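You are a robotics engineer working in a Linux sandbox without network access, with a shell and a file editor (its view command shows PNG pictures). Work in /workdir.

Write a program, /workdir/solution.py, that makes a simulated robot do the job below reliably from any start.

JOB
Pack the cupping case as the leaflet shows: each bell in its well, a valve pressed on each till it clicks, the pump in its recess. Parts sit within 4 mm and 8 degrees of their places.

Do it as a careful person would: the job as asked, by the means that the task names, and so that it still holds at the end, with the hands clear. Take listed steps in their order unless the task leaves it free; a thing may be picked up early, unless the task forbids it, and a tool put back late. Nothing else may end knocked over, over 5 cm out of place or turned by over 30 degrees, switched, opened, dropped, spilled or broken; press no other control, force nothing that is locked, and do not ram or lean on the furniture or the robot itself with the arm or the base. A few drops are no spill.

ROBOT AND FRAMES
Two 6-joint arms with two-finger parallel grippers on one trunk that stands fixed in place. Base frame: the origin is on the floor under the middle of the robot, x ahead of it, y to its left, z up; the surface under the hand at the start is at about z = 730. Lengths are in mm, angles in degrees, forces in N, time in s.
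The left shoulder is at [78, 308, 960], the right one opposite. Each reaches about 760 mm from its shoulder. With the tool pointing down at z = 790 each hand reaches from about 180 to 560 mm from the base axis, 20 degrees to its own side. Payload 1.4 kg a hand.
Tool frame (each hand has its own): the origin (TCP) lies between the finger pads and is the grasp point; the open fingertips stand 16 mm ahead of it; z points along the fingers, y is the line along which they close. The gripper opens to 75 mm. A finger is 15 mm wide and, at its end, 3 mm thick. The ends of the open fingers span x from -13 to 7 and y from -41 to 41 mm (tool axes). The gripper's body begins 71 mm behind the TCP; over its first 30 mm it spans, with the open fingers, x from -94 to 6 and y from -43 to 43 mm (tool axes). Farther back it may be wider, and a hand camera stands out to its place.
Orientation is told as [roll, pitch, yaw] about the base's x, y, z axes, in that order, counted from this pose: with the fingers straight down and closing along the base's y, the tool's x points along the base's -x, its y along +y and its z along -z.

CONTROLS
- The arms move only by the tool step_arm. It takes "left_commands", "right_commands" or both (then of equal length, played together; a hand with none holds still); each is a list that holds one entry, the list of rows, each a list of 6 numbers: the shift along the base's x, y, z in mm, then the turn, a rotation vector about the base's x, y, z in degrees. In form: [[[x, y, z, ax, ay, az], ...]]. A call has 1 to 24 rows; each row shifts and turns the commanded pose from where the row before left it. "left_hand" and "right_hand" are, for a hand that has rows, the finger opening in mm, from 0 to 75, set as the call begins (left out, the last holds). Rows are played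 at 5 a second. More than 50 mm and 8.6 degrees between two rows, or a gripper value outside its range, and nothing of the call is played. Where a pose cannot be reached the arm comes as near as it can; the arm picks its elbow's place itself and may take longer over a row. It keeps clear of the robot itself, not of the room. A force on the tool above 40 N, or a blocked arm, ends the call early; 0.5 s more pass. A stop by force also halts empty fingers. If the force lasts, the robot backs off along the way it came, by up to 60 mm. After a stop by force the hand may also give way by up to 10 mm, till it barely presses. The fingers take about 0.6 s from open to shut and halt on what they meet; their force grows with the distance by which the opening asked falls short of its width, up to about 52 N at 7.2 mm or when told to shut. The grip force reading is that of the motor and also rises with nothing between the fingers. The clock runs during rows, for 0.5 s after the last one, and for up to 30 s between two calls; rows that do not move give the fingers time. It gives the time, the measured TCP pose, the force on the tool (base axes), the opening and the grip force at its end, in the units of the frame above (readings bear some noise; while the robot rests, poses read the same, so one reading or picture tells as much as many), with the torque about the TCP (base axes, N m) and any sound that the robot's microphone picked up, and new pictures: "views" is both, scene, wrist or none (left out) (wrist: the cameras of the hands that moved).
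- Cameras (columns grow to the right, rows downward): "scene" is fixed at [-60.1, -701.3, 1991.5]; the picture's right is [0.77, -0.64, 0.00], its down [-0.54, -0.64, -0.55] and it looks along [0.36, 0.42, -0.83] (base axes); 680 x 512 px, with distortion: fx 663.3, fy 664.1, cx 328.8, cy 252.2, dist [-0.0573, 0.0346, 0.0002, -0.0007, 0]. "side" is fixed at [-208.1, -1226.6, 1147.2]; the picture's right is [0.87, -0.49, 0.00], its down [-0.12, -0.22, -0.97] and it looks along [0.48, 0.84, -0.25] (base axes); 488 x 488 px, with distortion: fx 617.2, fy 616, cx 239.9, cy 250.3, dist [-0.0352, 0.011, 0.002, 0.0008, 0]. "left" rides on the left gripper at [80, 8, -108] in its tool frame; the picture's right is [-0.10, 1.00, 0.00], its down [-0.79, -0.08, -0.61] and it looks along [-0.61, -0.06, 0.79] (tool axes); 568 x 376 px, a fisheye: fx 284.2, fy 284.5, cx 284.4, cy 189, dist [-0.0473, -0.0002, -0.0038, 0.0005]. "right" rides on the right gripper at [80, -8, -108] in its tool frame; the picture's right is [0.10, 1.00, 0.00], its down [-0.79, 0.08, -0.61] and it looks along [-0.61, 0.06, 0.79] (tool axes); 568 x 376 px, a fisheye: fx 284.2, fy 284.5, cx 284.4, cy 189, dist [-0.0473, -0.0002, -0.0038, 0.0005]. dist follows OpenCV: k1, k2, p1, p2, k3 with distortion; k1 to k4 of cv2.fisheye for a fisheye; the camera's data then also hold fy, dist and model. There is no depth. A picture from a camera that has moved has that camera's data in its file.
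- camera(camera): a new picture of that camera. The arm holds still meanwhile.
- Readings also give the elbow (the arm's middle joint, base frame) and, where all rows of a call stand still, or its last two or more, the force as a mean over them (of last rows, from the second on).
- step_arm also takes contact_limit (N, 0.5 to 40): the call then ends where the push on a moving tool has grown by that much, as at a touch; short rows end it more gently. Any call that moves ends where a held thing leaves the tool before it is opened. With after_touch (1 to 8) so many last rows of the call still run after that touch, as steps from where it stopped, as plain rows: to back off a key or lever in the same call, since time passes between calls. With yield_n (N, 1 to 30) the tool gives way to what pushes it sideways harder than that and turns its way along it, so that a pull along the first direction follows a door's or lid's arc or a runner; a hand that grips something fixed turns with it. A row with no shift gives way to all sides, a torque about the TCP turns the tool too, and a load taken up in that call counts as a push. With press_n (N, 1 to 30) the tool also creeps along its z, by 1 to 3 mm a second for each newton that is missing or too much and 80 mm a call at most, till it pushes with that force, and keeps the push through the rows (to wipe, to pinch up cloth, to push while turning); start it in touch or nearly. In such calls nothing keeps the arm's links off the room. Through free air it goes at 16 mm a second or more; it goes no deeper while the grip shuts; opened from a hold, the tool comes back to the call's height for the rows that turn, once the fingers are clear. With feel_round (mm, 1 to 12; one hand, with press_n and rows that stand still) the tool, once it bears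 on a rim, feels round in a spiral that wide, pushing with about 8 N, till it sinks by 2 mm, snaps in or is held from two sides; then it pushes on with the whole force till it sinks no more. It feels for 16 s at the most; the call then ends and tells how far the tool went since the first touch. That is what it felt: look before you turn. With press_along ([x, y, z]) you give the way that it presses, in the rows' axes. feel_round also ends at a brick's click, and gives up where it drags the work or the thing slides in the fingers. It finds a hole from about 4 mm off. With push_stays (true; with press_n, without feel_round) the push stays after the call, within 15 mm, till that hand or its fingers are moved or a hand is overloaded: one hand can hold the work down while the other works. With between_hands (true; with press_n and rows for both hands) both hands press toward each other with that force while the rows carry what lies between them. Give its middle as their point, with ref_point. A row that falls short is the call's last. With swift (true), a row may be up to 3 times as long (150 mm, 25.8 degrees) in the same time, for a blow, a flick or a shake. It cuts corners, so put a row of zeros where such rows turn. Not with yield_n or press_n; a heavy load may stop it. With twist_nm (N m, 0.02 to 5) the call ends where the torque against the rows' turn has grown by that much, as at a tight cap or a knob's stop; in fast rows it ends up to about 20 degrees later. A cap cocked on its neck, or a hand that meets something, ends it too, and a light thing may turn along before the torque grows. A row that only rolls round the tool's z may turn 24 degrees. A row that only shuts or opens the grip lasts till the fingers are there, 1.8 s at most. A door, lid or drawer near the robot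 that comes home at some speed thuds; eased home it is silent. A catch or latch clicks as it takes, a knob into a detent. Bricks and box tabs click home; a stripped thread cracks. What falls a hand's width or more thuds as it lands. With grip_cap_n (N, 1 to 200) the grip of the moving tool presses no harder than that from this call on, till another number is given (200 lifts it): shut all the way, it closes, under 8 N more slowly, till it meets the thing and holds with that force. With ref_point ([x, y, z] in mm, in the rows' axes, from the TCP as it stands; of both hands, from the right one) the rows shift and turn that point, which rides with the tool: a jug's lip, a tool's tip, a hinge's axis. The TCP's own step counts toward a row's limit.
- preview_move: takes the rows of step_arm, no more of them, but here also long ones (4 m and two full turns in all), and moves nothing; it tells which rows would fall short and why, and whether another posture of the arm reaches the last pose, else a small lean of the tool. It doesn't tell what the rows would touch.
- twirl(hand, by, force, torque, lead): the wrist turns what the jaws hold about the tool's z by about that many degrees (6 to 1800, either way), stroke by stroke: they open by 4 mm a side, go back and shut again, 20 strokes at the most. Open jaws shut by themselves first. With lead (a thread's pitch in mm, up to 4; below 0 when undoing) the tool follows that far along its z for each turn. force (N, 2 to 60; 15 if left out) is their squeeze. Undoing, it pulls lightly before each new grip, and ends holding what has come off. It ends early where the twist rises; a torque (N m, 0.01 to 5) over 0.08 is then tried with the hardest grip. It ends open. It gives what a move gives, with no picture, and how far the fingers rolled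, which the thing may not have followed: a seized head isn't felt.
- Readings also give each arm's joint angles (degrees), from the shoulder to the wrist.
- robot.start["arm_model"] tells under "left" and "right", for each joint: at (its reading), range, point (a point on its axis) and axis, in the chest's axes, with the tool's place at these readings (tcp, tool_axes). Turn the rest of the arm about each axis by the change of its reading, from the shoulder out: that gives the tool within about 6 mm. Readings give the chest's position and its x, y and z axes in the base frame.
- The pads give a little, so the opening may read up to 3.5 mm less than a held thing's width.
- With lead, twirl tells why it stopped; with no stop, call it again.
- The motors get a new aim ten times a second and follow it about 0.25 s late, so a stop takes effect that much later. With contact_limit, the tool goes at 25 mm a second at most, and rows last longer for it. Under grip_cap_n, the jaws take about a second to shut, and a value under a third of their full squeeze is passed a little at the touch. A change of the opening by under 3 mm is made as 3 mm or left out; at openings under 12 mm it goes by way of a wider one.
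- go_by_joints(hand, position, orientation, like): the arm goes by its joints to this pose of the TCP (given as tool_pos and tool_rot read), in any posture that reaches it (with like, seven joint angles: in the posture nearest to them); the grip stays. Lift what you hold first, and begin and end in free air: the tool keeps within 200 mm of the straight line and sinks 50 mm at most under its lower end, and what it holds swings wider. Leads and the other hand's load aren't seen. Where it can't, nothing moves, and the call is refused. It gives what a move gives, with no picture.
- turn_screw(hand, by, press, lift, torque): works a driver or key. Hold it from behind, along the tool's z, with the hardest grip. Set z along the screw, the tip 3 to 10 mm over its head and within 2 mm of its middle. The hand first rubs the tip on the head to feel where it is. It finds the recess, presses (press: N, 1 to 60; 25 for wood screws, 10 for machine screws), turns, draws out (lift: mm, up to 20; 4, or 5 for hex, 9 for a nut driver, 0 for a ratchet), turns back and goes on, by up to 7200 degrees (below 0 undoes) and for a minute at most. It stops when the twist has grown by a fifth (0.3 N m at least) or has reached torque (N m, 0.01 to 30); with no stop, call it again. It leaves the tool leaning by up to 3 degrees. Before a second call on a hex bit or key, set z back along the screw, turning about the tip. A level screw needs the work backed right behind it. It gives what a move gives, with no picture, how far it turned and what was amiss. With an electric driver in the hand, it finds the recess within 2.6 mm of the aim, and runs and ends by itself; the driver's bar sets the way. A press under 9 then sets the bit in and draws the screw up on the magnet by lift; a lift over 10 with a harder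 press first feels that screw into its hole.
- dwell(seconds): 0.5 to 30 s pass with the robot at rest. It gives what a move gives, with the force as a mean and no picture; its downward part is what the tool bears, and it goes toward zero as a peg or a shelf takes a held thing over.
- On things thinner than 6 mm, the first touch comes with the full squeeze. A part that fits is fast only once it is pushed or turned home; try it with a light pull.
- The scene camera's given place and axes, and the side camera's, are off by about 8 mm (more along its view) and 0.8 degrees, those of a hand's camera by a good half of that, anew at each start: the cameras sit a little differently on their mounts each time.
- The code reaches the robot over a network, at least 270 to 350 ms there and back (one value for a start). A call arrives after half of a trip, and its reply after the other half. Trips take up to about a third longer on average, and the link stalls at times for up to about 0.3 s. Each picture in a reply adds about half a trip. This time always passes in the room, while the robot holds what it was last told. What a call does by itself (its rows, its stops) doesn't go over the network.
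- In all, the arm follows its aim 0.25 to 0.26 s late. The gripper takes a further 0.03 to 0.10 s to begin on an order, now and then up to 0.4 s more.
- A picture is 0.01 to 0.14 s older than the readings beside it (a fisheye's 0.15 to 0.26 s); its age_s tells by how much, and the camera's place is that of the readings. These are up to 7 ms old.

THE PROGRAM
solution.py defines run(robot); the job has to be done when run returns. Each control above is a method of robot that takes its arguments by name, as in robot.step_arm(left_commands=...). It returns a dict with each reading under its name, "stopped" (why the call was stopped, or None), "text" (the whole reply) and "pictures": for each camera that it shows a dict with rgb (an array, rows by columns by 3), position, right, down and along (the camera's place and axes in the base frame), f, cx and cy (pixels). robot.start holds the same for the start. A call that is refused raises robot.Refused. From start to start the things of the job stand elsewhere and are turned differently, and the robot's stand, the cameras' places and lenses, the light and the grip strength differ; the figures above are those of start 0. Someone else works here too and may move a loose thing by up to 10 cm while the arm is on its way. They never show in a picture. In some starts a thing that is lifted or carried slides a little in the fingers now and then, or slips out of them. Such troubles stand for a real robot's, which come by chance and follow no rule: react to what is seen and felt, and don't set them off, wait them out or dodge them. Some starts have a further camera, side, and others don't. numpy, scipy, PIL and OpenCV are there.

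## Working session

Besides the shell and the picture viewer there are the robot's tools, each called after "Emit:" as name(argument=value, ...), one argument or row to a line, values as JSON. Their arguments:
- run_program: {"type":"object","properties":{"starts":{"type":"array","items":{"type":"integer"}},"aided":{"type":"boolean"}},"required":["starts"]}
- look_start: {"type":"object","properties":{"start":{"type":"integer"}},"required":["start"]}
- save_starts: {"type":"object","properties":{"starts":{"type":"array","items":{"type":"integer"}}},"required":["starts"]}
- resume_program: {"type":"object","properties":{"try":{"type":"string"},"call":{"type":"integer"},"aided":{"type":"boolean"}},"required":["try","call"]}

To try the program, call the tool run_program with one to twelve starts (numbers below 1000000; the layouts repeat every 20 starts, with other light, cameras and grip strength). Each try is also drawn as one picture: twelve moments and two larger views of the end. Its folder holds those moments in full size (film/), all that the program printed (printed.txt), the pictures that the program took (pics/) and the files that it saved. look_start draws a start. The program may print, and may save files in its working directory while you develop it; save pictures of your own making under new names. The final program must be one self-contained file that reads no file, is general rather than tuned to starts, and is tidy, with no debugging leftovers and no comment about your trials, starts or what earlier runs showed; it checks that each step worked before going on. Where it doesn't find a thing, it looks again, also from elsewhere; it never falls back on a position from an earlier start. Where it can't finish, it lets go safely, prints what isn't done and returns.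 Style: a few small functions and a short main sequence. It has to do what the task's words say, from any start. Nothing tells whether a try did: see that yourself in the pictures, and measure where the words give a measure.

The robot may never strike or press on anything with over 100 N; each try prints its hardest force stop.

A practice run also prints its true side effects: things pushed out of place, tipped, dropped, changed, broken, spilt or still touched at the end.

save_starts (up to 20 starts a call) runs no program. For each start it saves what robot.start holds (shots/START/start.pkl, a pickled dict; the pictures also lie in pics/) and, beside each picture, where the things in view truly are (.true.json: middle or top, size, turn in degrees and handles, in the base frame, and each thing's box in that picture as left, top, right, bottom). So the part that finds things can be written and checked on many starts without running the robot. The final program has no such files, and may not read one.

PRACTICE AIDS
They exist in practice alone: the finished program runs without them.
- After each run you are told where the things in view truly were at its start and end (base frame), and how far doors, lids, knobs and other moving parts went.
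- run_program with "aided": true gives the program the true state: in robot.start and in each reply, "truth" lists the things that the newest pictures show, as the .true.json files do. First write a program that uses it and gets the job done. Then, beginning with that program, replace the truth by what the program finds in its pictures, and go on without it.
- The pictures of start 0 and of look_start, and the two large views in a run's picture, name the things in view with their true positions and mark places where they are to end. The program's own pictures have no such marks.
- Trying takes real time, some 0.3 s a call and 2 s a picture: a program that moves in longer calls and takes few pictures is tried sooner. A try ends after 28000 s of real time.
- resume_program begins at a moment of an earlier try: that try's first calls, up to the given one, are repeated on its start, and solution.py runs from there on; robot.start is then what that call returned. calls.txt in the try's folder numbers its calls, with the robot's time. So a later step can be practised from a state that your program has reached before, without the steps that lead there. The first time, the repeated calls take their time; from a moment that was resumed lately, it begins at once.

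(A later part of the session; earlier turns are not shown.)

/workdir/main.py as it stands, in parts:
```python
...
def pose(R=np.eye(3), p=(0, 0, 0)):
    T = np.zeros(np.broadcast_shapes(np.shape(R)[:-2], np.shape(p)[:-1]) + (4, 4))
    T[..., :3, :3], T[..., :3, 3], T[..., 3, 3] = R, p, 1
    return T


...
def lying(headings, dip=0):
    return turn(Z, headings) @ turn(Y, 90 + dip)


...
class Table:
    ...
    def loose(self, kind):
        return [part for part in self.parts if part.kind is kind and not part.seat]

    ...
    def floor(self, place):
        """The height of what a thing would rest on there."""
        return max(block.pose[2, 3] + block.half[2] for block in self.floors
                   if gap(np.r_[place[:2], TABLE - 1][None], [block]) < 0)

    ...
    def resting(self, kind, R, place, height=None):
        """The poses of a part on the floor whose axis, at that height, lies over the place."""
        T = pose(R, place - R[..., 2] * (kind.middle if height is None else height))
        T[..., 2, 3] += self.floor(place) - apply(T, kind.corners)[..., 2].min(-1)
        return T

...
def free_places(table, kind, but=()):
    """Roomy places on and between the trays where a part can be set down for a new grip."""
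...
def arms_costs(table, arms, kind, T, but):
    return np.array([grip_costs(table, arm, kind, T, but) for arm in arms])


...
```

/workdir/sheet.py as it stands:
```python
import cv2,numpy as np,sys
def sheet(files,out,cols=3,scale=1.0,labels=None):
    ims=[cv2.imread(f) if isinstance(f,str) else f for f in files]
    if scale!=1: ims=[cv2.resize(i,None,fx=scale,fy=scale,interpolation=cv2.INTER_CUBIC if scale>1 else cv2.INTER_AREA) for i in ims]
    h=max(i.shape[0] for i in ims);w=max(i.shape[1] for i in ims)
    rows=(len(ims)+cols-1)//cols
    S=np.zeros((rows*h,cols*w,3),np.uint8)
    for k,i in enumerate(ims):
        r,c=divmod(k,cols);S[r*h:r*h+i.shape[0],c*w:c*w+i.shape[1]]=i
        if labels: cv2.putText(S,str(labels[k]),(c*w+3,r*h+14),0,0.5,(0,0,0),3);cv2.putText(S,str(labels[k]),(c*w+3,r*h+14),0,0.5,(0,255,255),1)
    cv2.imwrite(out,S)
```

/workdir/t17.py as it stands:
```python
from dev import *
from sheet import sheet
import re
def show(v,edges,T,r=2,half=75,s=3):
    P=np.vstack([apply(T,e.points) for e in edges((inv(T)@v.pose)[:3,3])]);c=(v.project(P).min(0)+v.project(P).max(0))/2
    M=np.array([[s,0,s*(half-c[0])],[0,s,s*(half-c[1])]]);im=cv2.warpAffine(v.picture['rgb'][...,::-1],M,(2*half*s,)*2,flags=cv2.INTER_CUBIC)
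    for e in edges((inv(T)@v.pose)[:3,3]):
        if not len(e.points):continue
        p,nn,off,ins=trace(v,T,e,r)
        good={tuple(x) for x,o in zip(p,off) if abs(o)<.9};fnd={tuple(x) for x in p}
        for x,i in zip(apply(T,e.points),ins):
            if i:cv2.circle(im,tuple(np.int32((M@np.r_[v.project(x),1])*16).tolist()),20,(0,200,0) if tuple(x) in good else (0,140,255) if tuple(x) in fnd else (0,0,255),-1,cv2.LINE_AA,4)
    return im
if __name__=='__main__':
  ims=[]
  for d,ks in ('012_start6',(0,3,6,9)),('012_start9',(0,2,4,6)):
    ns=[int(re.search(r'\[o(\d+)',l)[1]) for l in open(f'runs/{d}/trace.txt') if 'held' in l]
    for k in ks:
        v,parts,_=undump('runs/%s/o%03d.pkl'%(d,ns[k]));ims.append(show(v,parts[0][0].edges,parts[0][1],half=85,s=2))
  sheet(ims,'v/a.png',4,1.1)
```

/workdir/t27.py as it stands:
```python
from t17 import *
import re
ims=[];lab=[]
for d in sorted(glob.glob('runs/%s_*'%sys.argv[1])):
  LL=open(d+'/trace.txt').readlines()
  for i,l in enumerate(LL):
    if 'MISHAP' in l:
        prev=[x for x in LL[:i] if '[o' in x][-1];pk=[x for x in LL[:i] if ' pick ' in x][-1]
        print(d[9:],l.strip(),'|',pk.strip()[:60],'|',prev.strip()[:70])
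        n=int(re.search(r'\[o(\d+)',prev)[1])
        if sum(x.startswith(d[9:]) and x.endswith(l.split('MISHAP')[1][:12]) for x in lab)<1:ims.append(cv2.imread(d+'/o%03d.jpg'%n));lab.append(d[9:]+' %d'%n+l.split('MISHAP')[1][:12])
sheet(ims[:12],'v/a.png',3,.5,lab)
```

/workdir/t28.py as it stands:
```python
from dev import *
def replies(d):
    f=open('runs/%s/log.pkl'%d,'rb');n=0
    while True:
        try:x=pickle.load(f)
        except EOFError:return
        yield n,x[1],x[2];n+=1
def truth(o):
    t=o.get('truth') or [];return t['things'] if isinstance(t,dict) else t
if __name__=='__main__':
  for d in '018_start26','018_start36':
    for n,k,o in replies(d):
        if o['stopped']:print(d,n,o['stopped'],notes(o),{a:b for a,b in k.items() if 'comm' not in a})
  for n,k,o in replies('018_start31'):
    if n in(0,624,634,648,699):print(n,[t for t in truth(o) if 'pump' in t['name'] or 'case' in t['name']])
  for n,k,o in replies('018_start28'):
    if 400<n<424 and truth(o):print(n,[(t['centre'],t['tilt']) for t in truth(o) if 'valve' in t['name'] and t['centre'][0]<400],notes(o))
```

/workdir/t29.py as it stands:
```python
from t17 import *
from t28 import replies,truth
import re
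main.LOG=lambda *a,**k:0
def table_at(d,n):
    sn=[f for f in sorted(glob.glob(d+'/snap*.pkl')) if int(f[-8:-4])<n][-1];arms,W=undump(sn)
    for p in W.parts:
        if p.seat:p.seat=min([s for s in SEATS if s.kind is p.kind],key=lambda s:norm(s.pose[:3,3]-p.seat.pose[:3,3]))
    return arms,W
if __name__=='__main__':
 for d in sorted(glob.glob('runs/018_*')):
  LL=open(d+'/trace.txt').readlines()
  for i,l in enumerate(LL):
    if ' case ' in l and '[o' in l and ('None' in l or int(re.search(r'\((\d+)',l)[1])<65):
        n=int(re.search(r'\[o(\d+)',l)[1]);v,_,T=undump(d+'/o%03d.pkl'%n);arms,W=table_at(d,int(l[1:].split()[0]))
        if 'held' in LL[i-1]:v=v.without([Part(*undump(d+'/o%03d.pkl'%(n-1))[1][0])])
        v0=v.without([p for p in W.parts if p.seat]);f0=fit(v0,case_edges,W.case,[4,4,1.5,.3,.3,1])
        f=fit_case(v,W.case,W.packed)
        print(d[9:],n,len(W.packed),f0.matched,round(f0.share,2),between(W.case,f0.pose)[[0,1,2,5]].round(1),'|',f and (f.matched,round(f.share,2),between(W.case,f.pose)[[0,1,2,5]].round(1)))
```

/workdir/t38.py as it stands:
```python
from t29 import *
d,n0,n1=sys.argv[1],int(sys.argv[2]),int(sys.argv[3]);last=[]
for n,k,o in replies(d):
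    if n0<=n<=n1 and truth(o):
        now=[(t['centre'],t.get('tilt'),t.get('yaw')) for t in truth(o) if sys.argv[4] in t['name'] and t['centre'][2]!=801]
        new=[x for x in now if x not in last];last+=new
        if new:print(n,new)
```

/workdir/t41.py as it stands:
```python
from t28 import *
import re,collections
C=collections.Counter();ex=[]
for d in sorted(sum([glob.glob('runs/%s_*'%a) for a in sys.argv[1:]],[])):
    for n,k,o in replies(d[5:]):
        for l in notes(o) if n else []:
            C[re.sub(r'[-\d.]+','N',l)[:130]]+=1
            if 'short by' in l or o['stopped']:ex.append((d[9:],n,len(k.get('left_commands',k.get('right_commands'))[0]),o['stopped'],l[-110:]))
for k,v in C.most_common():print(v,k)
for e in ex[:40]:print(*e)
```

Emit:
run_program(
  starts=[54,52,59,41,73,78,74,65],
  aided=true,
)

```text
start 54: the program ran to its end; ended at 1683 s after 1059 calls; force stops 0; side effects: none; picture: runs/021_start54/film.png
truly, at the start (base frame, mm): cupping case middle [386.0, -96.0, 744.0], turned -88.0 degrees; medium cupping bell middle [276.0, 176.0, 766.0], turned 15.0 degrees; large cupping bell middle [389.0, 376.0, 762.0], turned -15.0 degrees; large cupping bell middle [464.0, 289.0, 766.0], turned 79.0 degrees; large cupping bell middle [270.0, 271.0, 766.0], turned 115.0 degrees; small cupping bell middle [491.0, 217.0, 766.0], turned -75.0 degrees; small cupping bell middle [263.0, 382.0, 762.0], turned 11.0 degrees; medium cupping bell middle [433.0, 178.0, 766.0], turned 11.0 degrees; medium cupping bell middle [362.0, 218.0, 766.0], turned -139.0 degrees; hand pump middle [332.0, -318.0, 750.0], turned -178.0 degrees; cup valve middle [205.0, -334.0, 742.0], turned -26.0 degrees; cup valve middle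 [460.0, -375.0, 745.0], turned 0.0 degrees; cup valve middle [460.0, -435.0, 745.0], turned 0.0 degrees; cup valve middle [470.0, -524.0, 742.0], turned -61.0 degrees; cup valve middle [229.0, -201.0, 738.0], turned 179.0 degrees; cup valve middle [225.0, -139.0, 738.0], turned 66.0 degrees
truly, at the end (base frame, mm): cupping case middle [388.0, -97.0, 744.0], turned -88.0 degrees; medium cupping bell middle [390.0, -134.0, 767.0], turned -20.0 degrees; large cupping bell middle [461.0, -131.0, 767.0], turned -119.0 degrees; large cupping bell middle [458.0, -62.0, 767.0], turned 36.0 degrees; large cupping bell middle [463.0, -201.0, 767.0], turned 75.0 degrees; small cupping bell middle [385.0, 6.0, 767.0], turned -151.0 degrees; small cupping bell middle [387.0, -63.0, 767.0], turned -118.0 degrees; medium cupping bell middle [457.0, 10.0, 767.0], turned -4.0 degrees; medium cupping bell middle [392.0, -203.0, 767.0], turned -180.0 degrees; hand pump middle [314.0, -100.0, 758.0], turned -88.0 degrees; cup valve middle [387.0, -63.0, 801.0], turned -170.0 degrees; cup valve middle [458.0, -62.0, 801.0], turned 43.0 degrees; cup valve middle [461.0, -131.0, 801.0], turned 67.0 degrees; cup valve middle [392.0, -203.0, 801.0], turned -135.0 degrees; cup valve middle [385.0, 6.0, 801.0], turned -36.0 degrees; cup valve middle [457.0, 10.0, 801.0], turned -118.0 degrees
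a valve is not where it was
a pump does not seem to sit in its place
a pump does not seem to sit in its place
the case is packed

start 52: the program ran to its end; ended at 2001 s after 1271 calls; force stops 0; side effects: none; picture: runs/021_start52/film.png
truly, at the start (base frame, mm): cupping case middle [380.0, 100.0, 744.0], turned -90.0 degrees; medium cupping bell middle [233.0, 410.0, 766.0], turned 26.0 degrees; large cupping bell middle [377.0, 448.0, 766.0], turned -103.0 degrees; large cupping bell middle [470.0, 492.0, 766.0], turned 45.0 degrees; large cupping bell middle [260.0, 580.0, 762.0], turned 65.0 degrees; small cupping bell middle [450.0, 319.0, 766.0], turned 0.0 degrees; small cupping bell middle [370.0, 515.0, 766.0], turned 79.0 degrees; medium cupping bell middle [477.0, 389.0, 766.0], turned 98.0 degrees; medium cupping bell middle [356.0, 315.0, 766.0], turned 87.0 degrees; hand pump middle [272.0, -178.0, 750.0], turned 51.0 degrees; cup valve middle [393.0, -135.0, 742.0], turned 86.0 degrees; cup valve middle [434.0, -112.0, 742.0], turned -136.0 degrees; cup valve middle [432.0, -261.0, 742.0], turned -137.0 degrees; cup valve middle [446.0, -301.0, 745.0], turned 1.0 degrees; cup valve middle [232.0, 11.0, 738.0], turned -48.0 degrees; cup valve middle [230.0, -33.0, 738.0], turned -39.0 degrees
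truly, at the end (base frame, mm): cupping case middle [380.0, 100.0, 744.0], turned -90.0 degrees; medium cupping bell middle [381.0, -6.0, 767.0], turned -93.0 degrees; large cupping bell middle [450.0, 133.0, 767.0], turned -148.0 degrees; large cupping bell middle [451.0, 65.0, 767.0], turned 14.0 degrees; large cupping bell middle [452.0, -7.0, 767.0], turned -79.0 degrees; small cupping bell middle [381.0, 206.0, 767.0], turned -19.0 degrees; small cupping bell middle [381.0, 136.0, 767.0], turned 14.0 degrees; medium cupping bell middle [381.0, 66.0, 767.0], turned 39.0 degrees; medium cupping bell middle [451.0, 205.0, 767.0], turned 42.0 degrees; hand pump middle [309.0, 101.0, 758.0], turned -91.0 degrees; cup valve middle [381.0, 66.0, 801.0], turned -24.0 degrees; cup valve middle [451.0, 65.0, 801.0], turned 29.0 degrees; cup valve middle [452.0, -7.0, 801.0], turned 37.0 degrees; cup valve middle [450.0, 133.0, 801.0], turned 58.0 degrees; cup valve middle [381.0, 136.0, 801.0], turned -16.0 degrees; cup valve middle [381.0, 206.0, 801.0], turned 7.0 degrees
a large bell is not where it was
the grip on a valve failed
the way was blocked
the way was blocked
the case is packed

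start 59: the program ran to its end; ended at 2051 s after 1206 calls; force stops 0; side effects: none; picture: runs/021_start59/film.png
truly, at the start (base frame, mm): cupping case middle [530.0, 0.0, 744.0], turned -90.0 degrees; medium cupping bell middle [520.0, 285.0, 766.0], turned -20.0 degrees; large cupping bell middle [415.0, 291.0, 766.0], turned 171.0 degrees; large cupping bell middle [597.0, 378.0, 766.0], turned -62.0 degrees; large cupping bell middle [492.0, 482.0, 762.0], turned -95.0 degrees; small cupping bell middle [619.0, 213.0, 766.0], turned -39.0 degrees; small cupping bell middle [506.0, 215.0, 766.0], turned 69.0 degrees; medium cupping bell middle [638.0, 277.0, 766.0], turned -95.0 degrees; medium cupping bell middle [500.0, 391.0, 766.0], turned 0.0 degrees; hand pump middle [484.0, -290.0, 750.0], turned -5.0 degrees; cup valve middle [354.0, -106.0, 738.0], turned -4.0 degrees; cup valve middle [368.0, -156.0, 738.0], turned 178.0 degrees; cup valve middle [567.0, -428.0, 742.0], turned -28.0 degrees; cup valve middle [610.0, -395.0, 745.0], turned 0.0 degrees; cup valve middle [581.0, -187.0, 742.0], turned -27.0 degrees; cup valve middle [616.0, -289.0, 742.0], turned 71.0 degrees
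truly, at the end (base frame, mm): cupping case middle [530.0, -1.0, 744.0], turned -90.0 degrees; medium cupping bell middle [533.0, -105.0, 767.0], turned -72.0 degrees; large cupping bell middle [603.0, -36.0, 767.0], turned 117.0 degrees; large cupping bell middle [604.0, 34.0, 767.0], turned -97.0 degrees; large cupping bell middle [603.0, -105.0, 767.0], turned 155.0 degrees; small cupping bell middle [532.0, 35.0, 767.0], turned -60.0 degrees; small cupping bell middle [531.0, 104.0, 767.0], turned 58.0 degrees; medium cupping bell middle [601.0, 104.0, 767.0], turned -124.0 degrees; medium cupping bell middle [532.0, -36.0, 767.0], turned -48.0 degrees; hand pump middle [485.0, -289.0, 750.0], turned -5.0 degrees; cup valve middle [604.0, 34.0, 801.0], turned -161.0 degrees; cup valve middle [532.0, -36.0, 801.0], turned -22.0 degrees; cup valve middle [532.0, 35.0, 801.0], turned 94.0 degrees; cup valve middle [601.0, 104.0, 801.0], turned 112.0 degrees; cup valve middle [531.0, 104.0, 801.0], turned -88.0 degrees; cup valve middle [533.0, -105.0, 801.0], turned -65.0 degrees
a medium bell is not where it was
no pump is within reach
no pump is within reach
no pump is within reach
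no pump is within reach
no pump is within reach
no pump is within reach
no pump is within reach
no pump is within reach
not packed: pump

start 41: the program ran to its end; ended at 1576 s after 964 calls; force stops 0; side effects: none; picture: runs/021_start41/film.png
truly, at the start (base frame, mm): cupping case middle [484.0, -109.0, 744.0], turned -90.0 degrees; medium cupping bell middle [344.0, 145.0, 766.0], turned 90.0 degrees; large cupping bell middle [453.0, 379.0, 762.0], turned -90.0 degrees; large cupping bell middle [550.0, 291.0, 766.0], turned 0.0 degrees; large cupping bell middle [450.0, 119.0, 766.0], turned 0.0 degrees; small cupping bell middle [532.0, 106.0, 766.0], turned -92.0 degrees; small cupping bell middle [310.0, 207.0, 766.0], turned 131.0 degrees; medium cupping bell middle [586.0, 211.0, 766.0], turned 174.0 degrees; medium cupping bell middle [369.0, 282.0, 766.0], turned 85.0 degrees; hand pump middle [365.0, -406.0, 750.0], turned 86.0 degrees; cup valve middle [528.0, -374.0, 742.0], turned 96.0 degrees; cup valve middle [543.0, -341.0, 742.0], turned -173.0 degrees; cup valve middle [547.0, -456.0, 742.0], turned 148.0 degrees; cup valve middle [568.0, -286.0, 743.0], turned 178.0 degrees; cup valve middle [426.0, -362.0, 743.0], turned -95.0 degrees; cup valve middle [318.0, -146.0, 738.0], turned -162.0 degrees
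truly, at the end (base frame, mm): cupping case middle [485.0, -109.0, 744.0], turned -90.0 degrees; medium cupping bell middle [558.0, -3.0, 767.0], turned 91.0 degrees; large cupping bell middle [556.0, -215.0, 767.0], turned 130.0 degrees; large cupping bell middle [557.0, -143.0, 767.0], turned -96.0 degrees; large cupping bell middle [556.0, -74.0, 767.0], turned -20.0 degrees; small cupping bell middle [485.0, -3.0, 767.0], turned -104.0 degrees; small cupping bell middle [488.0, -73.0, 767.0], turned 100.0 degrees; medium cupping bell middle [487.0, -145.0, 767.0], turned 132.0 degrees; medium cupping bell middle [486.0, -214.0, 767.0], turned 23.0 degrees; hand pump middle [412.0, -108.0, 758.0], turned -90.0 degrees; cup valve middle [486.0, -214.0, 801.0], turned 177.0 degrees; cup valve middle [487.0, -145.0, 801.0], turned -162.0 degrees; cup valve middle [488.0, -73.0, 801.0], turned 57.0 degrees; cup valve middle [485.0, -3.0, 801.0], turned -105.0 degrees; cup valve middle [556.0, -215.0, 801.0], turned -167.0 degrees; cup valve middle [558.0, -3.0, 801.0], turned -136.0 degrees
a pump was not brought over
the case is packed

start 73: the program ran to its end; ended at 1276 s after 795 calls; force stops 0; side effects: none; picture: runs/021_start73/film.png
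truly, at the start (base frame, mm): cupping case middle [511.0, 122.0, 744.0], turned -85.0 degrees; medium cupping bell middle [456.0, 448.0, 766.0], turned 65.0 degrees; large cupping bell middle [368.0, 410.0, 766.0], turned 67.0 degrees; large cupping bell middle [575.0, 507.0, 766.0], turned -165.0 degrees; large cupping bell middle [452.0, 349.0, 766.0], turned 2.0 degrees; small cupping bell middle [555.0, 341.0, 766.0], turned 77.0 degrees; small cupping bell middle [328.0, 489.0, 766.0], turned -71.0 degrees; medium cupping bell middle [558.0, 410.0, 766.0], turned -1.0 degrees; medium cupping bell middle [405.0, 531.0, 766.0], turned -133.0 degrees; hand pump middle [365.0, -206.0, 750.0], turned 86.0 degrees; cup valve middle [444.0, -105.0, 742.0], turned -96.0 degrees; cup valve middle [559.0, -138.0, 742.0], turned 122.0 degrees; cup valve middle [516.0, -300.0, 742.0], turned -145.0 degrees; cup valve middle [553.0, -206.0, 742.0], turned 172.0 degrees; cup valve middle [555.0, -91.0, 742.0], turned 167.0 degrees; cup valve middle [308.0, -160.0, 742.0], turned -57.0 degrees
truly, at the end (base frame, mm): cupping case middle [512.0, 122.0, 744.0], turned -85.0 degrees; medium cupping bell middle [516.0, 86.0, 767.0], turned 24.0 degrees; large cupping bell middle [586.0, 95.0, 767.0], turned 52.0 degrees; large cupping bell middle [592.0, 26.0, 767.0], turned 107.0 degrees; large cupping bell middle [579.0, 164.0, 767.0], turned -21.0 degrees; small cupping bell middle [510.0, 157.0, 767.0], turned 57.0 degrees; small cupping bell middle [504.0, 227.0, 767.0], turned -116.0 degrees; medium cupping bell middle [522.0, 19.0, 767.0], turned -53.0 degrees; medium cupping bell middle [574.0, 235.0, 767.0], turned -178.0 degrees; hand pump middle [441.0,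 116.0, 758.0], turned -84.0 degrees; cup valve middle [574.0, 235.0, 801.0], turned -98.0 degrees; cup valve middle [522.0, 19.0, 801.0], turned 158.0 degrees; cup valve middle [586.0, 95.0, 801.0], turned 154.0 degrees; cup valve middle [592.0, 26.0, 801.0], turned 154.0 degrees; cup valve middle [504.0, 227.0, 801.0], turned 172.0 degrees; cup valve middle [510.0, 157.0, 801.0], turned -123.0 degrees
the case is packed

start 78: the program ran to its end; ended at 1384 s after 859 calls; force stops 0; side effects: none; picture: runs/021_start78/film.png
truly, at the start (base frame, mm): cupping case middle [397.0, 115.0, 744.0], turned -89.0 degrees; medium cupping bell middle [351.0, 438.0, 766.0], turned 90.0 degrees; large cupping bell middle [258.0, 331.0, 766.0], turned 13.0 degrees; large cupping bell middle [445.0, 524.0, 766.0], turned 33.0 degrees; large cupping bell middle [387.0, 368.0, 766.0], turned -151.0 degrees; small cupping bell middle [514.0, 332.0, 766.0], turned -72.0 degrees; small cupping bell middle [405.0, 453.0, 766.0], turned 177.0 degrees; medium cupping bell middle [478.0, 434.0, 766.0], turned 2.0 degrees; medium cupping bell middle [247.0, 410.0, 766.0], turned 169.0 degrees; hand pump middle [265.0, -206.0, 750.0], turned 86.0 degrees; cup valve middle [210.0, 7.0, 738.0], turned 11.0 degrees; cup valve middle [334.0, -104.0, 743.0], turned 121.0 degrees; cup valve middle [440.0, -233.0, 743.0], turned 173.0 degrees; cup valve middle [460.0, -295.0, 745.0], turned 0.0 degrees; cup valve middle [392.0, -95.0, 742.0], turned -109.0 degrees; cup valve middle [234.0, -44.0, 738.0], turned -99.0 degrees
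truly, at the end (base frame, mm): cupping case middle [397.0, 115.0, 744.0], turned -89.0 degrees; medium cupping bell middle [398.0, 81.0, 767.0], turned 15.0 degrees; large cupping bell middle [469.0, 10.0, 767.0], turned -107.0 degrees; large cupping bell middle [469.0, 80.0, 767.0], turned -24.0 degrees; large cupping bell middle [467.0, 151.0, 767.0], turned -175.0 degrees; small cupping bell middle [397.0, 151.0, 767.0], turned 175.0 degrees; small cupping bell middle [396.0, 221.0, 767.0], turned 136.0 degrees; medium cupping bell middle [467.0, 220.0, 767.0], turned -71.0 degrees; medium cupping bell middle [398.0, 9.0, 767.0], turned 45.0 degrees; hand pump middle [324.0, 115.0, 758.0], turned -89.0 degrees; cup valve middle [398.0, 9.0, 801.0], turned -119.0 degrees; cup valve middle [469.0, 80.0, 801.0], turned 0.0 degrees; cup valve middle [469.0, 10.0, 801.0], turned 52.0 degrees; cup valve middle [467.0, 151.0, 801.0], turned 48.0 degrees; cup valve middle [396.0, 221.0, 801.0], turned 98.0 degrees; cup valve middle [397.0, 151.0, 801.0], turned 1.0 degrees
the case is packed

start 74: the program ran to its end; ended at 1168 s after 743 calls; force stops 0; side effects: none; picture: runs/021_start74/film.png
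truly, at the start (base frame, mm): cupping case middle [386.0, -96.0, 744.0], turned -88.0 degrees; medium cupping bell middle [276.0, 176.0, 766.0], turned 15.0 degrees; large cupping bell middle [389.0, 376.0, 762.0], turned -15.0 degrees; large cupping bell middle [464.0, 289.0, 766.0], turned 79.0 degrees; large cupping bell middle [270.0, 271.0, 766.0], turned 115.0 degrees; small cupping bell middle [491.0, 217.0, 766.0], turned -75.0 degrees; small cupping bell middle [263.0, 382.0, 762.0], turned 11.0 degrees; medium cupping bell middle [433.0, 178.0, 766.0], turned 11.0 degrees; medium cupping bell middle [362.0, 218.0, 766.0], turned -139.0 degrees; hand pump middle [332.0, -318.0, 750.0], turned -178.0 degrees; cup valve middle [205.0, -334.0, 742.0], turned -26.0 degrees; cup valve middle [460.0, -375.0, 745.0], turned 0.0 degrees; cup valve middle [460.0, -435.0, 745.0], turned 0.0 degrees; cup valve middle [470.0, -524.0, 742.0], turned -61.0 degrees; cup valve middle [229.0, -201.0, 738.0], turned 179.0 degrees; cup valve middle [225.0, -139.0, 738.0], turned 66.0 degrees
truly, at the end (base frame, mm): cupping case middle [386.0, -96.0, 744.0], turned -88.0 degrees; medium cupping bell middle [388.0, -132.0, 767.0], turned -20.0 degrees; large cupping bell middle [460.0, -131.0, 767.0], turned -123.0 degrees; large cupping bell middle [455.0, -59.0, 767.0], turned 51.0 degrees; large cupping bell middle [461.0, -200.0, 767.0], turned 90.0 degrees; small cupping bell middle [383.0, 9.0, 767.0], turned -145.0 degrees; small cupping bell middle [386.0, -61.0, 767.0], turned 47.0 degrees; medium cupping bell middle [453.0, 12.0, 767.0], turned -9.0 degrees; medium cupping bell middle [390.0, -202.0, 767.0], turned -171.0 degrees; hand pump middle [314.0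, -99.0, 758.0], turned -88.0 degrees; cup valve middle [386.0, -61.0, 801.0], turned -141.0 degrees; cup valve middle [460.0, -131.0, 801.0], turned 48.0 degrees; cup valve middle [455.0, -59.0, 801.0], turned 53.0 degrees; cup valve middle [388.0, -132.0, 801.0], turned -161.0 degrees; cup valve middle [383.0, 9.0, 801.0], turned -41.0 degrees; cup valve middle [453.0, 12.0, 801.0], turned -118.0 degrees
the case is packed

start 65: the program ran to its end; ended at 1196 s after 751 calls; force stops 0; side effects: none; picture: runs/021_start65/film.png
truly, at the start (base frame, mm): cupping case middle [486.0, -1.0, 744.0], turned -91.0 degrees; medium cupping bell middle [324.0, 481.0, 762.0], turned -106.0 degrees; large cupping bell middle [509.0, 201.0, 766.0], turned -75.0 degrees; large cupping bell middle [566.0, 387.0, 766.0], turned 0.0 degrees; large cupping bell middle [336.0, 369.0, 766.0], turned -169.0 degrees; small cupping bell middle [580.0, 186.0, 766.0], turned -155.0 degrees; small cupping bell middle [487.0, 478.0, 762.0], turned 164.0 degrees; medium cupping bell middle [575.0, 286.0, 766.0], turned 95.0 degrees; medium cupping bell middle [490.0, 388.0, 766.0], turned -165.0 degrees; hand pump middle [356.0, -280.0, 750.0], turned 109.0 degrees; cup valve middle [453.0, -251.0, 742.0], turned 32.0 degrees; cup valve middle [560.0, -275.0, 745.0], turned 0.0 degrees; cup valve middle [560.0, -335.0, 745.0], turned 0.0 degrees; cup valve middle [560.0, -395.0, 745.0], turned 0.0 degrees; cup valve middle [530.0, -218.0, 742.0], turned -176.0 degrees; cup valve middle [511.0, -277.0, 742.0], turned 48.0 degrees
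truly, at the end (base frame, mm): cupping case middle [488.0, -1.0, 744.0], turned -91.0 degrees; medium cupping bell middle [487.0, -106.0, 767.0], turned 171.0 degrees; large cupping bell middle [559.0, 32.0, 767.0], turned -90.0 degrees; large cupping bell middle [559.0, -38.0, 767.0], turned -58.0 degrees; large cupping bell middle [559.0, -108.0, 767.0], turned 103.0 degrees; small cupping bell middle [489.0, 34.0, 767.0], turned -171.0 degrees; small cupping bell middle [490.0, 105.0, 767.0], turned -178.0 degrees; medium cupping bell middle [560.0, 104.0, 767.0], turned 70.0 degrees; medium cupping bell middle [489.0, -36.0, 767.0], turned 145.0 degrees; hand pump middle [414.0, 0.0, 758.0], turned -90.0 degrees; cup valve middle [489.0, -36.0, 801.0], turned -163.0 degrees; cup valve middle [559.0, -38.0, 801.0], turned 29.0 degrees; cup valve middle [559.0, -108.0, 801.0], turned 23.0 degrees; cup valve middle [559.0, 32.0, 801.0], turned 40.0 degrees; cup valve middle [560.0, 104.0, 801.0], turned 126.0 degrees; cup valve middle [489.0, 34.0, 801.0], turned -160.0 degrees
the case is packed
```

```bash
cd /workdir; python3 t41.py 021 | cut -c1-220; python3 t27.py 021 | grep -v "no pump is" | cut -c1-190; python3 t39.py >/dev/null; grep -h "plan\|pick pump" runs/021_start54/trace.txt | tail -22 | cut -c1-140
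```

```text
64 heard: snap
2 left hand out of reach, approached as far as the arm can: row N (row N: the arm would meet the robot's body; short by N mm and N d
1 stopped in row N (right hand): the held thing left the tool; the commanded pose is now the measured one
1 left hand out of reach, approached as far as the arm can: row N (row N: joint N at its end (N is at the shoulder); short by N mm a
start41 836 4 stopped in row 4 (right hand): the held thing left the tool; the commanded pose is now the measured one stopped in row 4 (right hand): the held thing left the tool; the commanded pose is now the measured on
start52 800 20 None d as far as the arm can: row 20 (row 20: the arm would meet the robot's body; short by 8.0 mm and 2.0 degrees)
start52 802 4 None  far as the arm can: row 4 (row 4: joint 4 at its end (1 is at the shoulder); short by 9.0 mm and 0.0 degrees)
start52 855 19 None  as far as the arm can: row 19 (row 19: the arm would meet the robot's body; short by 10.0 mm and 2.0 degrees)
start41 #839 MISHAP a pump was not brought over | #829 pick pump right 1 True [ 370.9 -407.1  748.5] 165 0.92  | #829 pick pump right 1 True [ 370.9 -407.1  748.5] 165 0.92 [-0.9  4.6
start52 #60 MISHAP a large bell is not where it was | #57 pick large bell left 1 True [464.8 488.  766.2] 11 0.05  | #57 pick large bell left 1 True [464.8 488.  766.2] 11 0.05 [-5.6  3.6
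start52 #748 MISHAP the grip on a valve failed | #737 pick valve left 26 False [218.2 -35.5 738.5] 72 0.82 [  | #737 pick valve left 26 False [218.2 -35.5 738.5] 72 0.82 [ 0.3 -0.8 -
start52 #803 MISHAP the way was blocked | #737 pick valve left 26 False [218.2 -35.5 738.5] 72 0.82 [  | #737 pick valve left 26 False [218.2 -35.5 738.5] 72 0.82 [ 0.3 -0.8 -
start52 #858 MISHAP the way was blocked | #737 pick valve left 26 False [218.2 -35.5 738.5] 72 0.82 [  | #737 pick valve left 26 False [218.2 -35.5 738.5] 72 0.82 [ 0.3 -0.8 -
start54 #322 MISHAP a valve is not where it was | #319 pick valve right 13 False [ 260.7 -485.8  742.4] 0 0.0  | #319 pick valve right 13 False [ 260.7 -485.8  742.4] 0 0.0 [0. 0. 0. 
start54 #843 MISHAP a pump does not seem to sit in its place | #818 pick pump right 1 True [ 359.  -400.3  750. ] 166 0.91  | #840   packed 25 0.37 [-0.1 -0.2  0.3] [o182]
start54 #933 MISHAP a pump does not seem to sit in its place | #895 pick pump left 76 True [298.7 -97.5 758. ] 103 0.55 [-0 | #930   packed 39 0.48 [-1.4 -2.9  1.7] [o196]
start59 #187 MISHAP a medium bell is not where it was | #184 pick medium bell left 5 True [523.6 291.  764. ] 0 0.0  | #184 pick medium bell left 5 True [523.6 291.  764. ] 0 0.0 [ 0.  0.  
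#391 plan 17.0 0.0 1.11 
#416 plan 17.0 0.0 17.04 
#438 plan 17.0 0.0 1.72 
#541 plan 23.0 2.0 20.82 
#561 plan 17.0 0.0 11.06 
#580 plan 17.0 0.0 0.01 
#608 plan 17.0 0.0 21.36 
#627 plan 17.0 0.0 11.04 
#646 plan 17.0 0.0 0.01 
#673 plan 17.0 6.0 26.55 
#692 plan 17.0 0.0 11.97 
#710 plan 17.0 0.0 0.41 
#747 plan 32.0 0.0 0.05 
#749 pick pump right 0 False [ 316.6 -318.   749.1] 163 0.9 [ 5.7 -1.   1.1 -0.4] [o168]
#767 plan 17.0 0.0 18.24 
#789 plan 17.0 0.0 0.01 
#816 plan 32.0 0.0 0.56 
#818 pick pump right 1 True [ 359.  -400.3  750. ] 166 0.91 [ 4.4  3.3  0.2 -0.4] [o178]
#893 plan 32.0 0.0 76.45 
#895 pick pump left 76 True [298.7 -97.5 758. ] 103 0.55 [-0.2 -7.7  0.5 -0.1] [o190]
#983 plan 32.0 0.0 85.55 
#985 pick pump right 86 True [298.1 -98.  758. ] 96 0.51 [1.2 9.4 2.7 0.6] [o204]
```

```bash
cd /workdir && cat > t46.py <<'E'
from t29 import *
d='runs/021_start59';arms,W=table_at(d,1100)
p=W.loose(PUMP)[0];print(p.middle,p.pose[:3,2],W.case[:2,3],[t[:2,3].round() for t in W.trays])
goal=W.case@PUMP_SEAT.pose;print(goal[:3,3],goal[:3,2])
def rep(T,but):
    c=arms_costs(W,arms,PUMP,T,but)[:,0];n=c.shape[1]//2
    return [c[a,h*n:(h+1)*n].min().round(1) for a in (0,1) for h in (0,1)]
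print('src',rep(p.pose,[p]),'goal',rep(goal@pose(p=7*goal[2,:3]),[]))
print('places',free_places(W,PUMP),free_places(W,PUMP,[p]))
for pl in free_places(W,PUMP)+free_places(W,PUMP,[p]):
    print(pl,W.floor(pl),[rep(T,[p]) for T in W.resting(PUMP,lying(np.arange(0,360,45)),pl)[:4]])
E
python3 t46.py | sed 's/np.float64//g'
```

```text
[ 494.63 -286.46  749.41] [ 1.   -0.07  0.  ] [537.35   4.4 ] [array([504., 309.]), array([ 511., -299.])]
[465.35   3.58 758.  ] [ 0.01 -1.    0.  ]
src [(inf), (inf), (0.1), (inf)] goal [(1.3), (inf), (inf), (1.3)]
places [array([480., 310., 735.]), array([470., 310., 735.])] [array([ 480., -300.,  735.]), array([470., 310., 735.]), array([480., 310., 735.])]
[480. 310. 735.] 734.0 [[(0.1), (inf), (inf), (inf)], [(0.2), (inf), (inf), (inf)], [(0.8), (0.9), (inf), (inf)], [(inf), (0.2), (inf), (inf)]]
[470. 310. 735.] 734.0 [[(0.0), (inf), (inf), (inf)], [(0.2), (inf), (inf), (inf)], [(0.8), (0.9), (inf), (inf)], [(inf), (0.2), (inf), (inf)]]
[ 480. -300.  735.] 734.0 [[(inf), (inf), (0.1), (inf)], [(inf), (inf), (0.2), (inf)], [(inf), (inf), (0.8), (0.9)], [(inf), (inf), (15.7), (0.2)]]
[470. 310. 735.] 734.0 [[(0.0), (inf), (inf), (inf)], [(0.2), (inf), (inf), (inf)], [(0.8), (0.9), (inf), (inf)], [(inf), (0.2), (inf), (inf)]]
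[480. 310. 735.] 734.0 [[(0.1), (inf), (inf), (inf)], [(0.2), (inf), (inf), (inf)], [(0.8), (0.9), (inf), (inf)], [(inf), (0.2), (inf), (inf)]]
```

```bash
cd /workdir && awk '{n=substr($1,2)+0} n>=826' runs/021_start54/trace.txt | grep -v ' low ' | cut -c1-110; python3 t38.py 021_start54 826 1059 pump | tail -32 | awk 'NR%2==0'; python3 t38.py 021_start41 829 842 pump;  awk '{n=substr($1,2)+0} n>=829&&n<=840' runs/021_start41/trace.txt | cut -c1-150
```

```text
#827   held 88 0.64 [-1.2 -0.6 -0.4] slid 91 0.67 [-1.3 -0.5 -0.6] F[-1.6, -1.1, -0.5] 
#827   case (57, 0.9) [ 1.5 -1.1  1.2  0.1 -0.1 -0.3] [o180]
#834   entered (0, 0) 0.66 
#840   case (74, 0.86) [-0.9  0.9  1.3  0.2 -0.2  0. ] [o181]
#840   packed 25 0.37 [-0.1 -0.2  0.3] [o182]
#843 MISHAP a pump does not seem to sit in its place 
#893   packed 0 0.0 [0. 0. 0.] [o183]
#893   packed 21 0.24 [-0.3 -2.2  0.4] [o184]
#893   packed 21 0.2 [ 0.8 -2.7  0.4] [o185]
#893   packed 61 0.57 [ 3.7 -6.1  1.8] [o186]
#893   packed 48 0.45 [ 3.  -6.2  1.4] [o187]
#893   packed 60 0.56 [ 0.4 -6.1  1.8] [o188]
#893   packed 43 0.42 [-1.2 -2.2  1.5] [o189]
#893   sits pump 0 [] 
#893 map [370.7 -94.9] 16 [0, 0, 0, 0, 0] 
#893 SNAP 
#893 plan 32.0 0.0 76.45 
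#895 pick pump left 76 True [298.7 -97.5 758. ] 103 0.55 [-0.2 -7.7  0.5 -0.1] [o190]
#901   shut 31.3 [ 0.4 -0.7 -1.5 -0.5 -0.4 -0.2] F[5.3, -10.6, -0.5] 
#904   held 52 0.59 [ 2.  -4.6 -0. ] slid 64 0.77 [ 5.6 -6.3 -2.8] F[-0.4, 0.0, -1.0] 
#904   case (37, 0.9) [-0.3  0.4  0.7 -0.  -0.1  0.1] [o192]
#913   BLOCKED (0, 0) 4.72 
#915   held 46 0.49 [ 0.4 -2.5 -0.2] slid 52 0.62 [ 4.7 -4.7 -4.2] F[0.2, 0.3, -1.4] 
#915   case (35, 0.78) [-1.   0.   0.7 -0.  -0.1 -0.1] [o194]
#924   entered (0, 0) -0.59 
#930   case (65, 0.81) [0.4 0.4 0.7 0.1 0.  0. ] [o195]
#930   packed 39 0.48 [-1.4 -2.9  1.7] [o196]
#933 MISHAP a pump does not seem to sit in its place 
#983   packed 0 0.0 [0. 0. 0.] [o197]
#983   packed 45 0.46 [-0.2 -2.9  1.4] [o198]
#983   packed 43 0.48 [ 3.  -3.8  1.9] [o199]
#983   packed 59 0.55 [4.6 2.4 0.9] [o200]
#983   packed 47 0.44 [0.4 1.5 0.5] [o201]
#983   packed 51 0.48 [3.3 1.5 0.7] [o202]
#983   packed 38 0.36 [-5.4 -1.4  1.7] [o203]
#983   sits pump 0 [] 
#983 map [370.1 -95.4] 16 [0, 0, 0, 0, 0] 
#983 SNAP 
#983 plan 32.0 0.0 85.55 
#985 pick pump right 86 True [298.1 -98.  758. ] 96 0.51 [1.2 9.4 2.7 0.6] [o204]
#991   shut 31.3 [-0.3 -0.1 -1.  -0.1 -0.   0.7] F[-0.8, 0.1, 1.2] 
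#994   held 61 0.47 [ 0.4 -5.8  0.3] slid 84 0.65 [ 1.1 -7.9  2.2] F[0.7, 1.9, -1.3] 
#994   case (42, 0.76) [ 1.4  1.1  1.8  0.1 -0.1 -0.2] [o206]
#1003   entered (0, 0) 2.51 
#1008   case (69, 0.8) [ 0.1  0.2  1.3  0.2 -0.1  0.1] [o207]
#1008   packed 59 0.89 [-1.5 -0.6 -0.5] [o208]
#1059   packed 0 0.0 [0. 0. 0.] [o209]
#1059   packed 53 0.6 [-1.7 -0.7 -0.5] [o210]
#1059   packed 60 0.62 [-2.2 -0.1  0.1] [o211]
#1059   packed 79 0.74 [-0.7  0.2 -0.8] [o212]
#1059   packed 73 0.69 [-0.7 -1.4 -0.1] [o213]
#1059   packed 82 0.76 [-1.5 -0.3  0.2] [o214]
#1059   packed 62 0.59 [-1.8  0.2 -0.2] [o215]
#1059   sits pump 6 [ 0.1 -0.2  0.1] 
#1059 map [371.5 -95.8] 17 [0, 0, 0, 0, 0] 
904 [([310.0, -94.0, 820.0], 3, -88.0)]
906 [([315.0, -94.0, 785.0], 5, -88.0)]
908 [([316.0, -97.0, 782.0], 5, -88.0)]
910 [([316.0, -96.0, 775.0], 5, -88.0)]
914 [([315.0, -95.0, 804.0], 5, -88.0)]
917 [([315.0, -95.0, 792.0], 4, -88.0)]
919 [([316.0, -95.0, 783.0], 4, -88.0)]
921 [([313.0, -90.0, 769.0], 3, -88.0)]
923 [([315.0, -94.0, 769.0], 4, -88.0)]
928 [([314.0, -93.0, 766.0], 2, -88.0)]
992 [([314.0, -93.0, 820.0], 3, -87.0)]
995 [([314.0, -101.0, 787.0], 6, -89.0)]
997 [([316.0, -99.0, 779.0], 5, -89.0)]
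999 [([316.0, -100.0, 771.0], 5, -89.0)]
1001 [([316.0, -100.0, 767.0], 5, -89.0)]
1007 [([314.0, -100.0, 758.0], 0, -88.0)]
829 [([365.0, -406.0, 750.0], 0, 86.0)]
835 [([363.0, -406.0, 750.0], 0, 85.0)]
836 [([361.0, -401.0, 750.0], 0, 86.0)]
#829 pick pump right 1 True [ 370.9 -407.1  748.5] 165 0.92 [-0.9  4.6  2.1 -0. ] [o155]
#831       low [-0.8 -0.3 21.6] 0 F[1.2, 0.1, 1.4] 
#832       low [-0.8 -0.2 13.7] 0.07 F[3.4, -2.9, -0.9] 
#833       low [-0.1 -0.4  6.4] 0.78 F[-0.3, 0.1, 1.1] 
#834       low [-0.4 -1.   0.5] 1.3 F[1.9, -0.8, 0.4] 
#835   shut 31.1 [-0.7 -0.7 -0.7 -0.3 -0.5 -0.5] F[-0.2, 0.1, 0.5] 
#839 MISHAP a pump was not brought over 
```

```bash
cd /workdir && python3 t38.py 021_start54 818 843 pump; awk '{n=substr($1,2)+0} n>=818&&n<=840' runs/021_start54/trace.txt | cut -c1-110; python3 - <<'E'
from t17 import *
d='runs/021_start54'
sheet([cv2.imread(d+'/o%03d.jpg'%n) for n in (178,179,180,182,191,205)],'v/a.png',3,.55,list(map(str,(178,179,180,182,191,205))))
E
```

```text
818 [([378.0, -398.0, 750.0], 0, -178.0)]
824 [([378.0, -397.0, 750.0], 0, -178.0)]
825 [([377.0, -397.0, 804.0], 0, -178.0)]
826 [([314.0, -98.0, 823.0], 3, -88.0)]
828 [([316.0, -98.0, 785.0], 1, -87.0)]
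829 [([315.0, -100.0, 780.0], 1, -87.0)]
830 [([315.0, -101.0, 776.0], 1, -87.0)]
831 [([315.0, -101.0, 772.0], 1, -88.0)]
832 [([315.0, -101.0, 770.0], 1, -88.0)]
833 [([315.0, -101.0, 767.0], 2, -88.0)]
834 [([315.0, -101.0, 764.0], 4, -88.0)]
835 [([315.0, -101.0, 763.0], 4, -88.0)]
#818 pick pump right 1 True [ 359.  -400.3  750. ] 166 0.91 [ 4.4  3.3  0.2 -0.4] [o178]
#820       low [-0.5 -0.7 19.5] 0.67 F[-2.5, 0.1, 2.3] 
#821       low [ 0.7 -0.2 10.8] 0 F[0.0, 0.3, 0.9] 
#822       low [ 0.6 -0.4  2.6] 0 F[0.0, 0.2, 2.6] 
#823       low [-0.   0.   0.1] 0.09 F[0.7, -0.5, 1.1] 
#824   shut 31.1 [-0.6  0.6 -0.9 -0.1  0.2 -0.2] F[0.9, 0.8, 0.5] 
#827   held 88 0.64 [-1.2 -0.6 -0.4] slid 91 0.67 [-1.3 -0.5 -0.6] F[-1.6, -1.1, -0.5] 
#827   case (57, 0.9) [ 1.5 -1.1  1.2  0.1 -0.1 -0.3] [o180]
#829       low [ 0.3  0.7 17.2] 0 F[2.3, 2.6, -0.7] 
#830       low [ 0.3 -0.2 12.7] 0 F[-3.2, -3.5, 0.5] 
#831       low [-0.2 -0.8  9. ] 0.26 F[0.0, 0.8, 1.1] 
#832       low [-0.  -0.5  6.4] 1.66 F[-1.5, -0.3, 1.1] 
#833       low [ 0.  -0.3  3.8] 3.1 F[-0.1, -0.8, 1.6] 
#834       low [ 0.2 -0.3  0.7] 3.76 F[0.3, 0.2, 2.6] 
#834   entered (0, 0) 0.66 
#835       low [ 0.4 -0.1  4.1] 4.07 F[-1.0, -1.5, 6.3] 
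#836       low [ 0.3 -0.1  3.8] 7.83 F[-0.4, -0.3, 9.3] 
#837       low [ 0.3 -0.1  3.3] 11.1 F[-0.3, -0.1, 10.2] 
#840   case (74, 0.86) [-0.9  0.9  1.3  0.2 -0.2  0. ] [o181]
#840   packed 25 0.37 [-0.1 -0.2  0.3] [o182]
```

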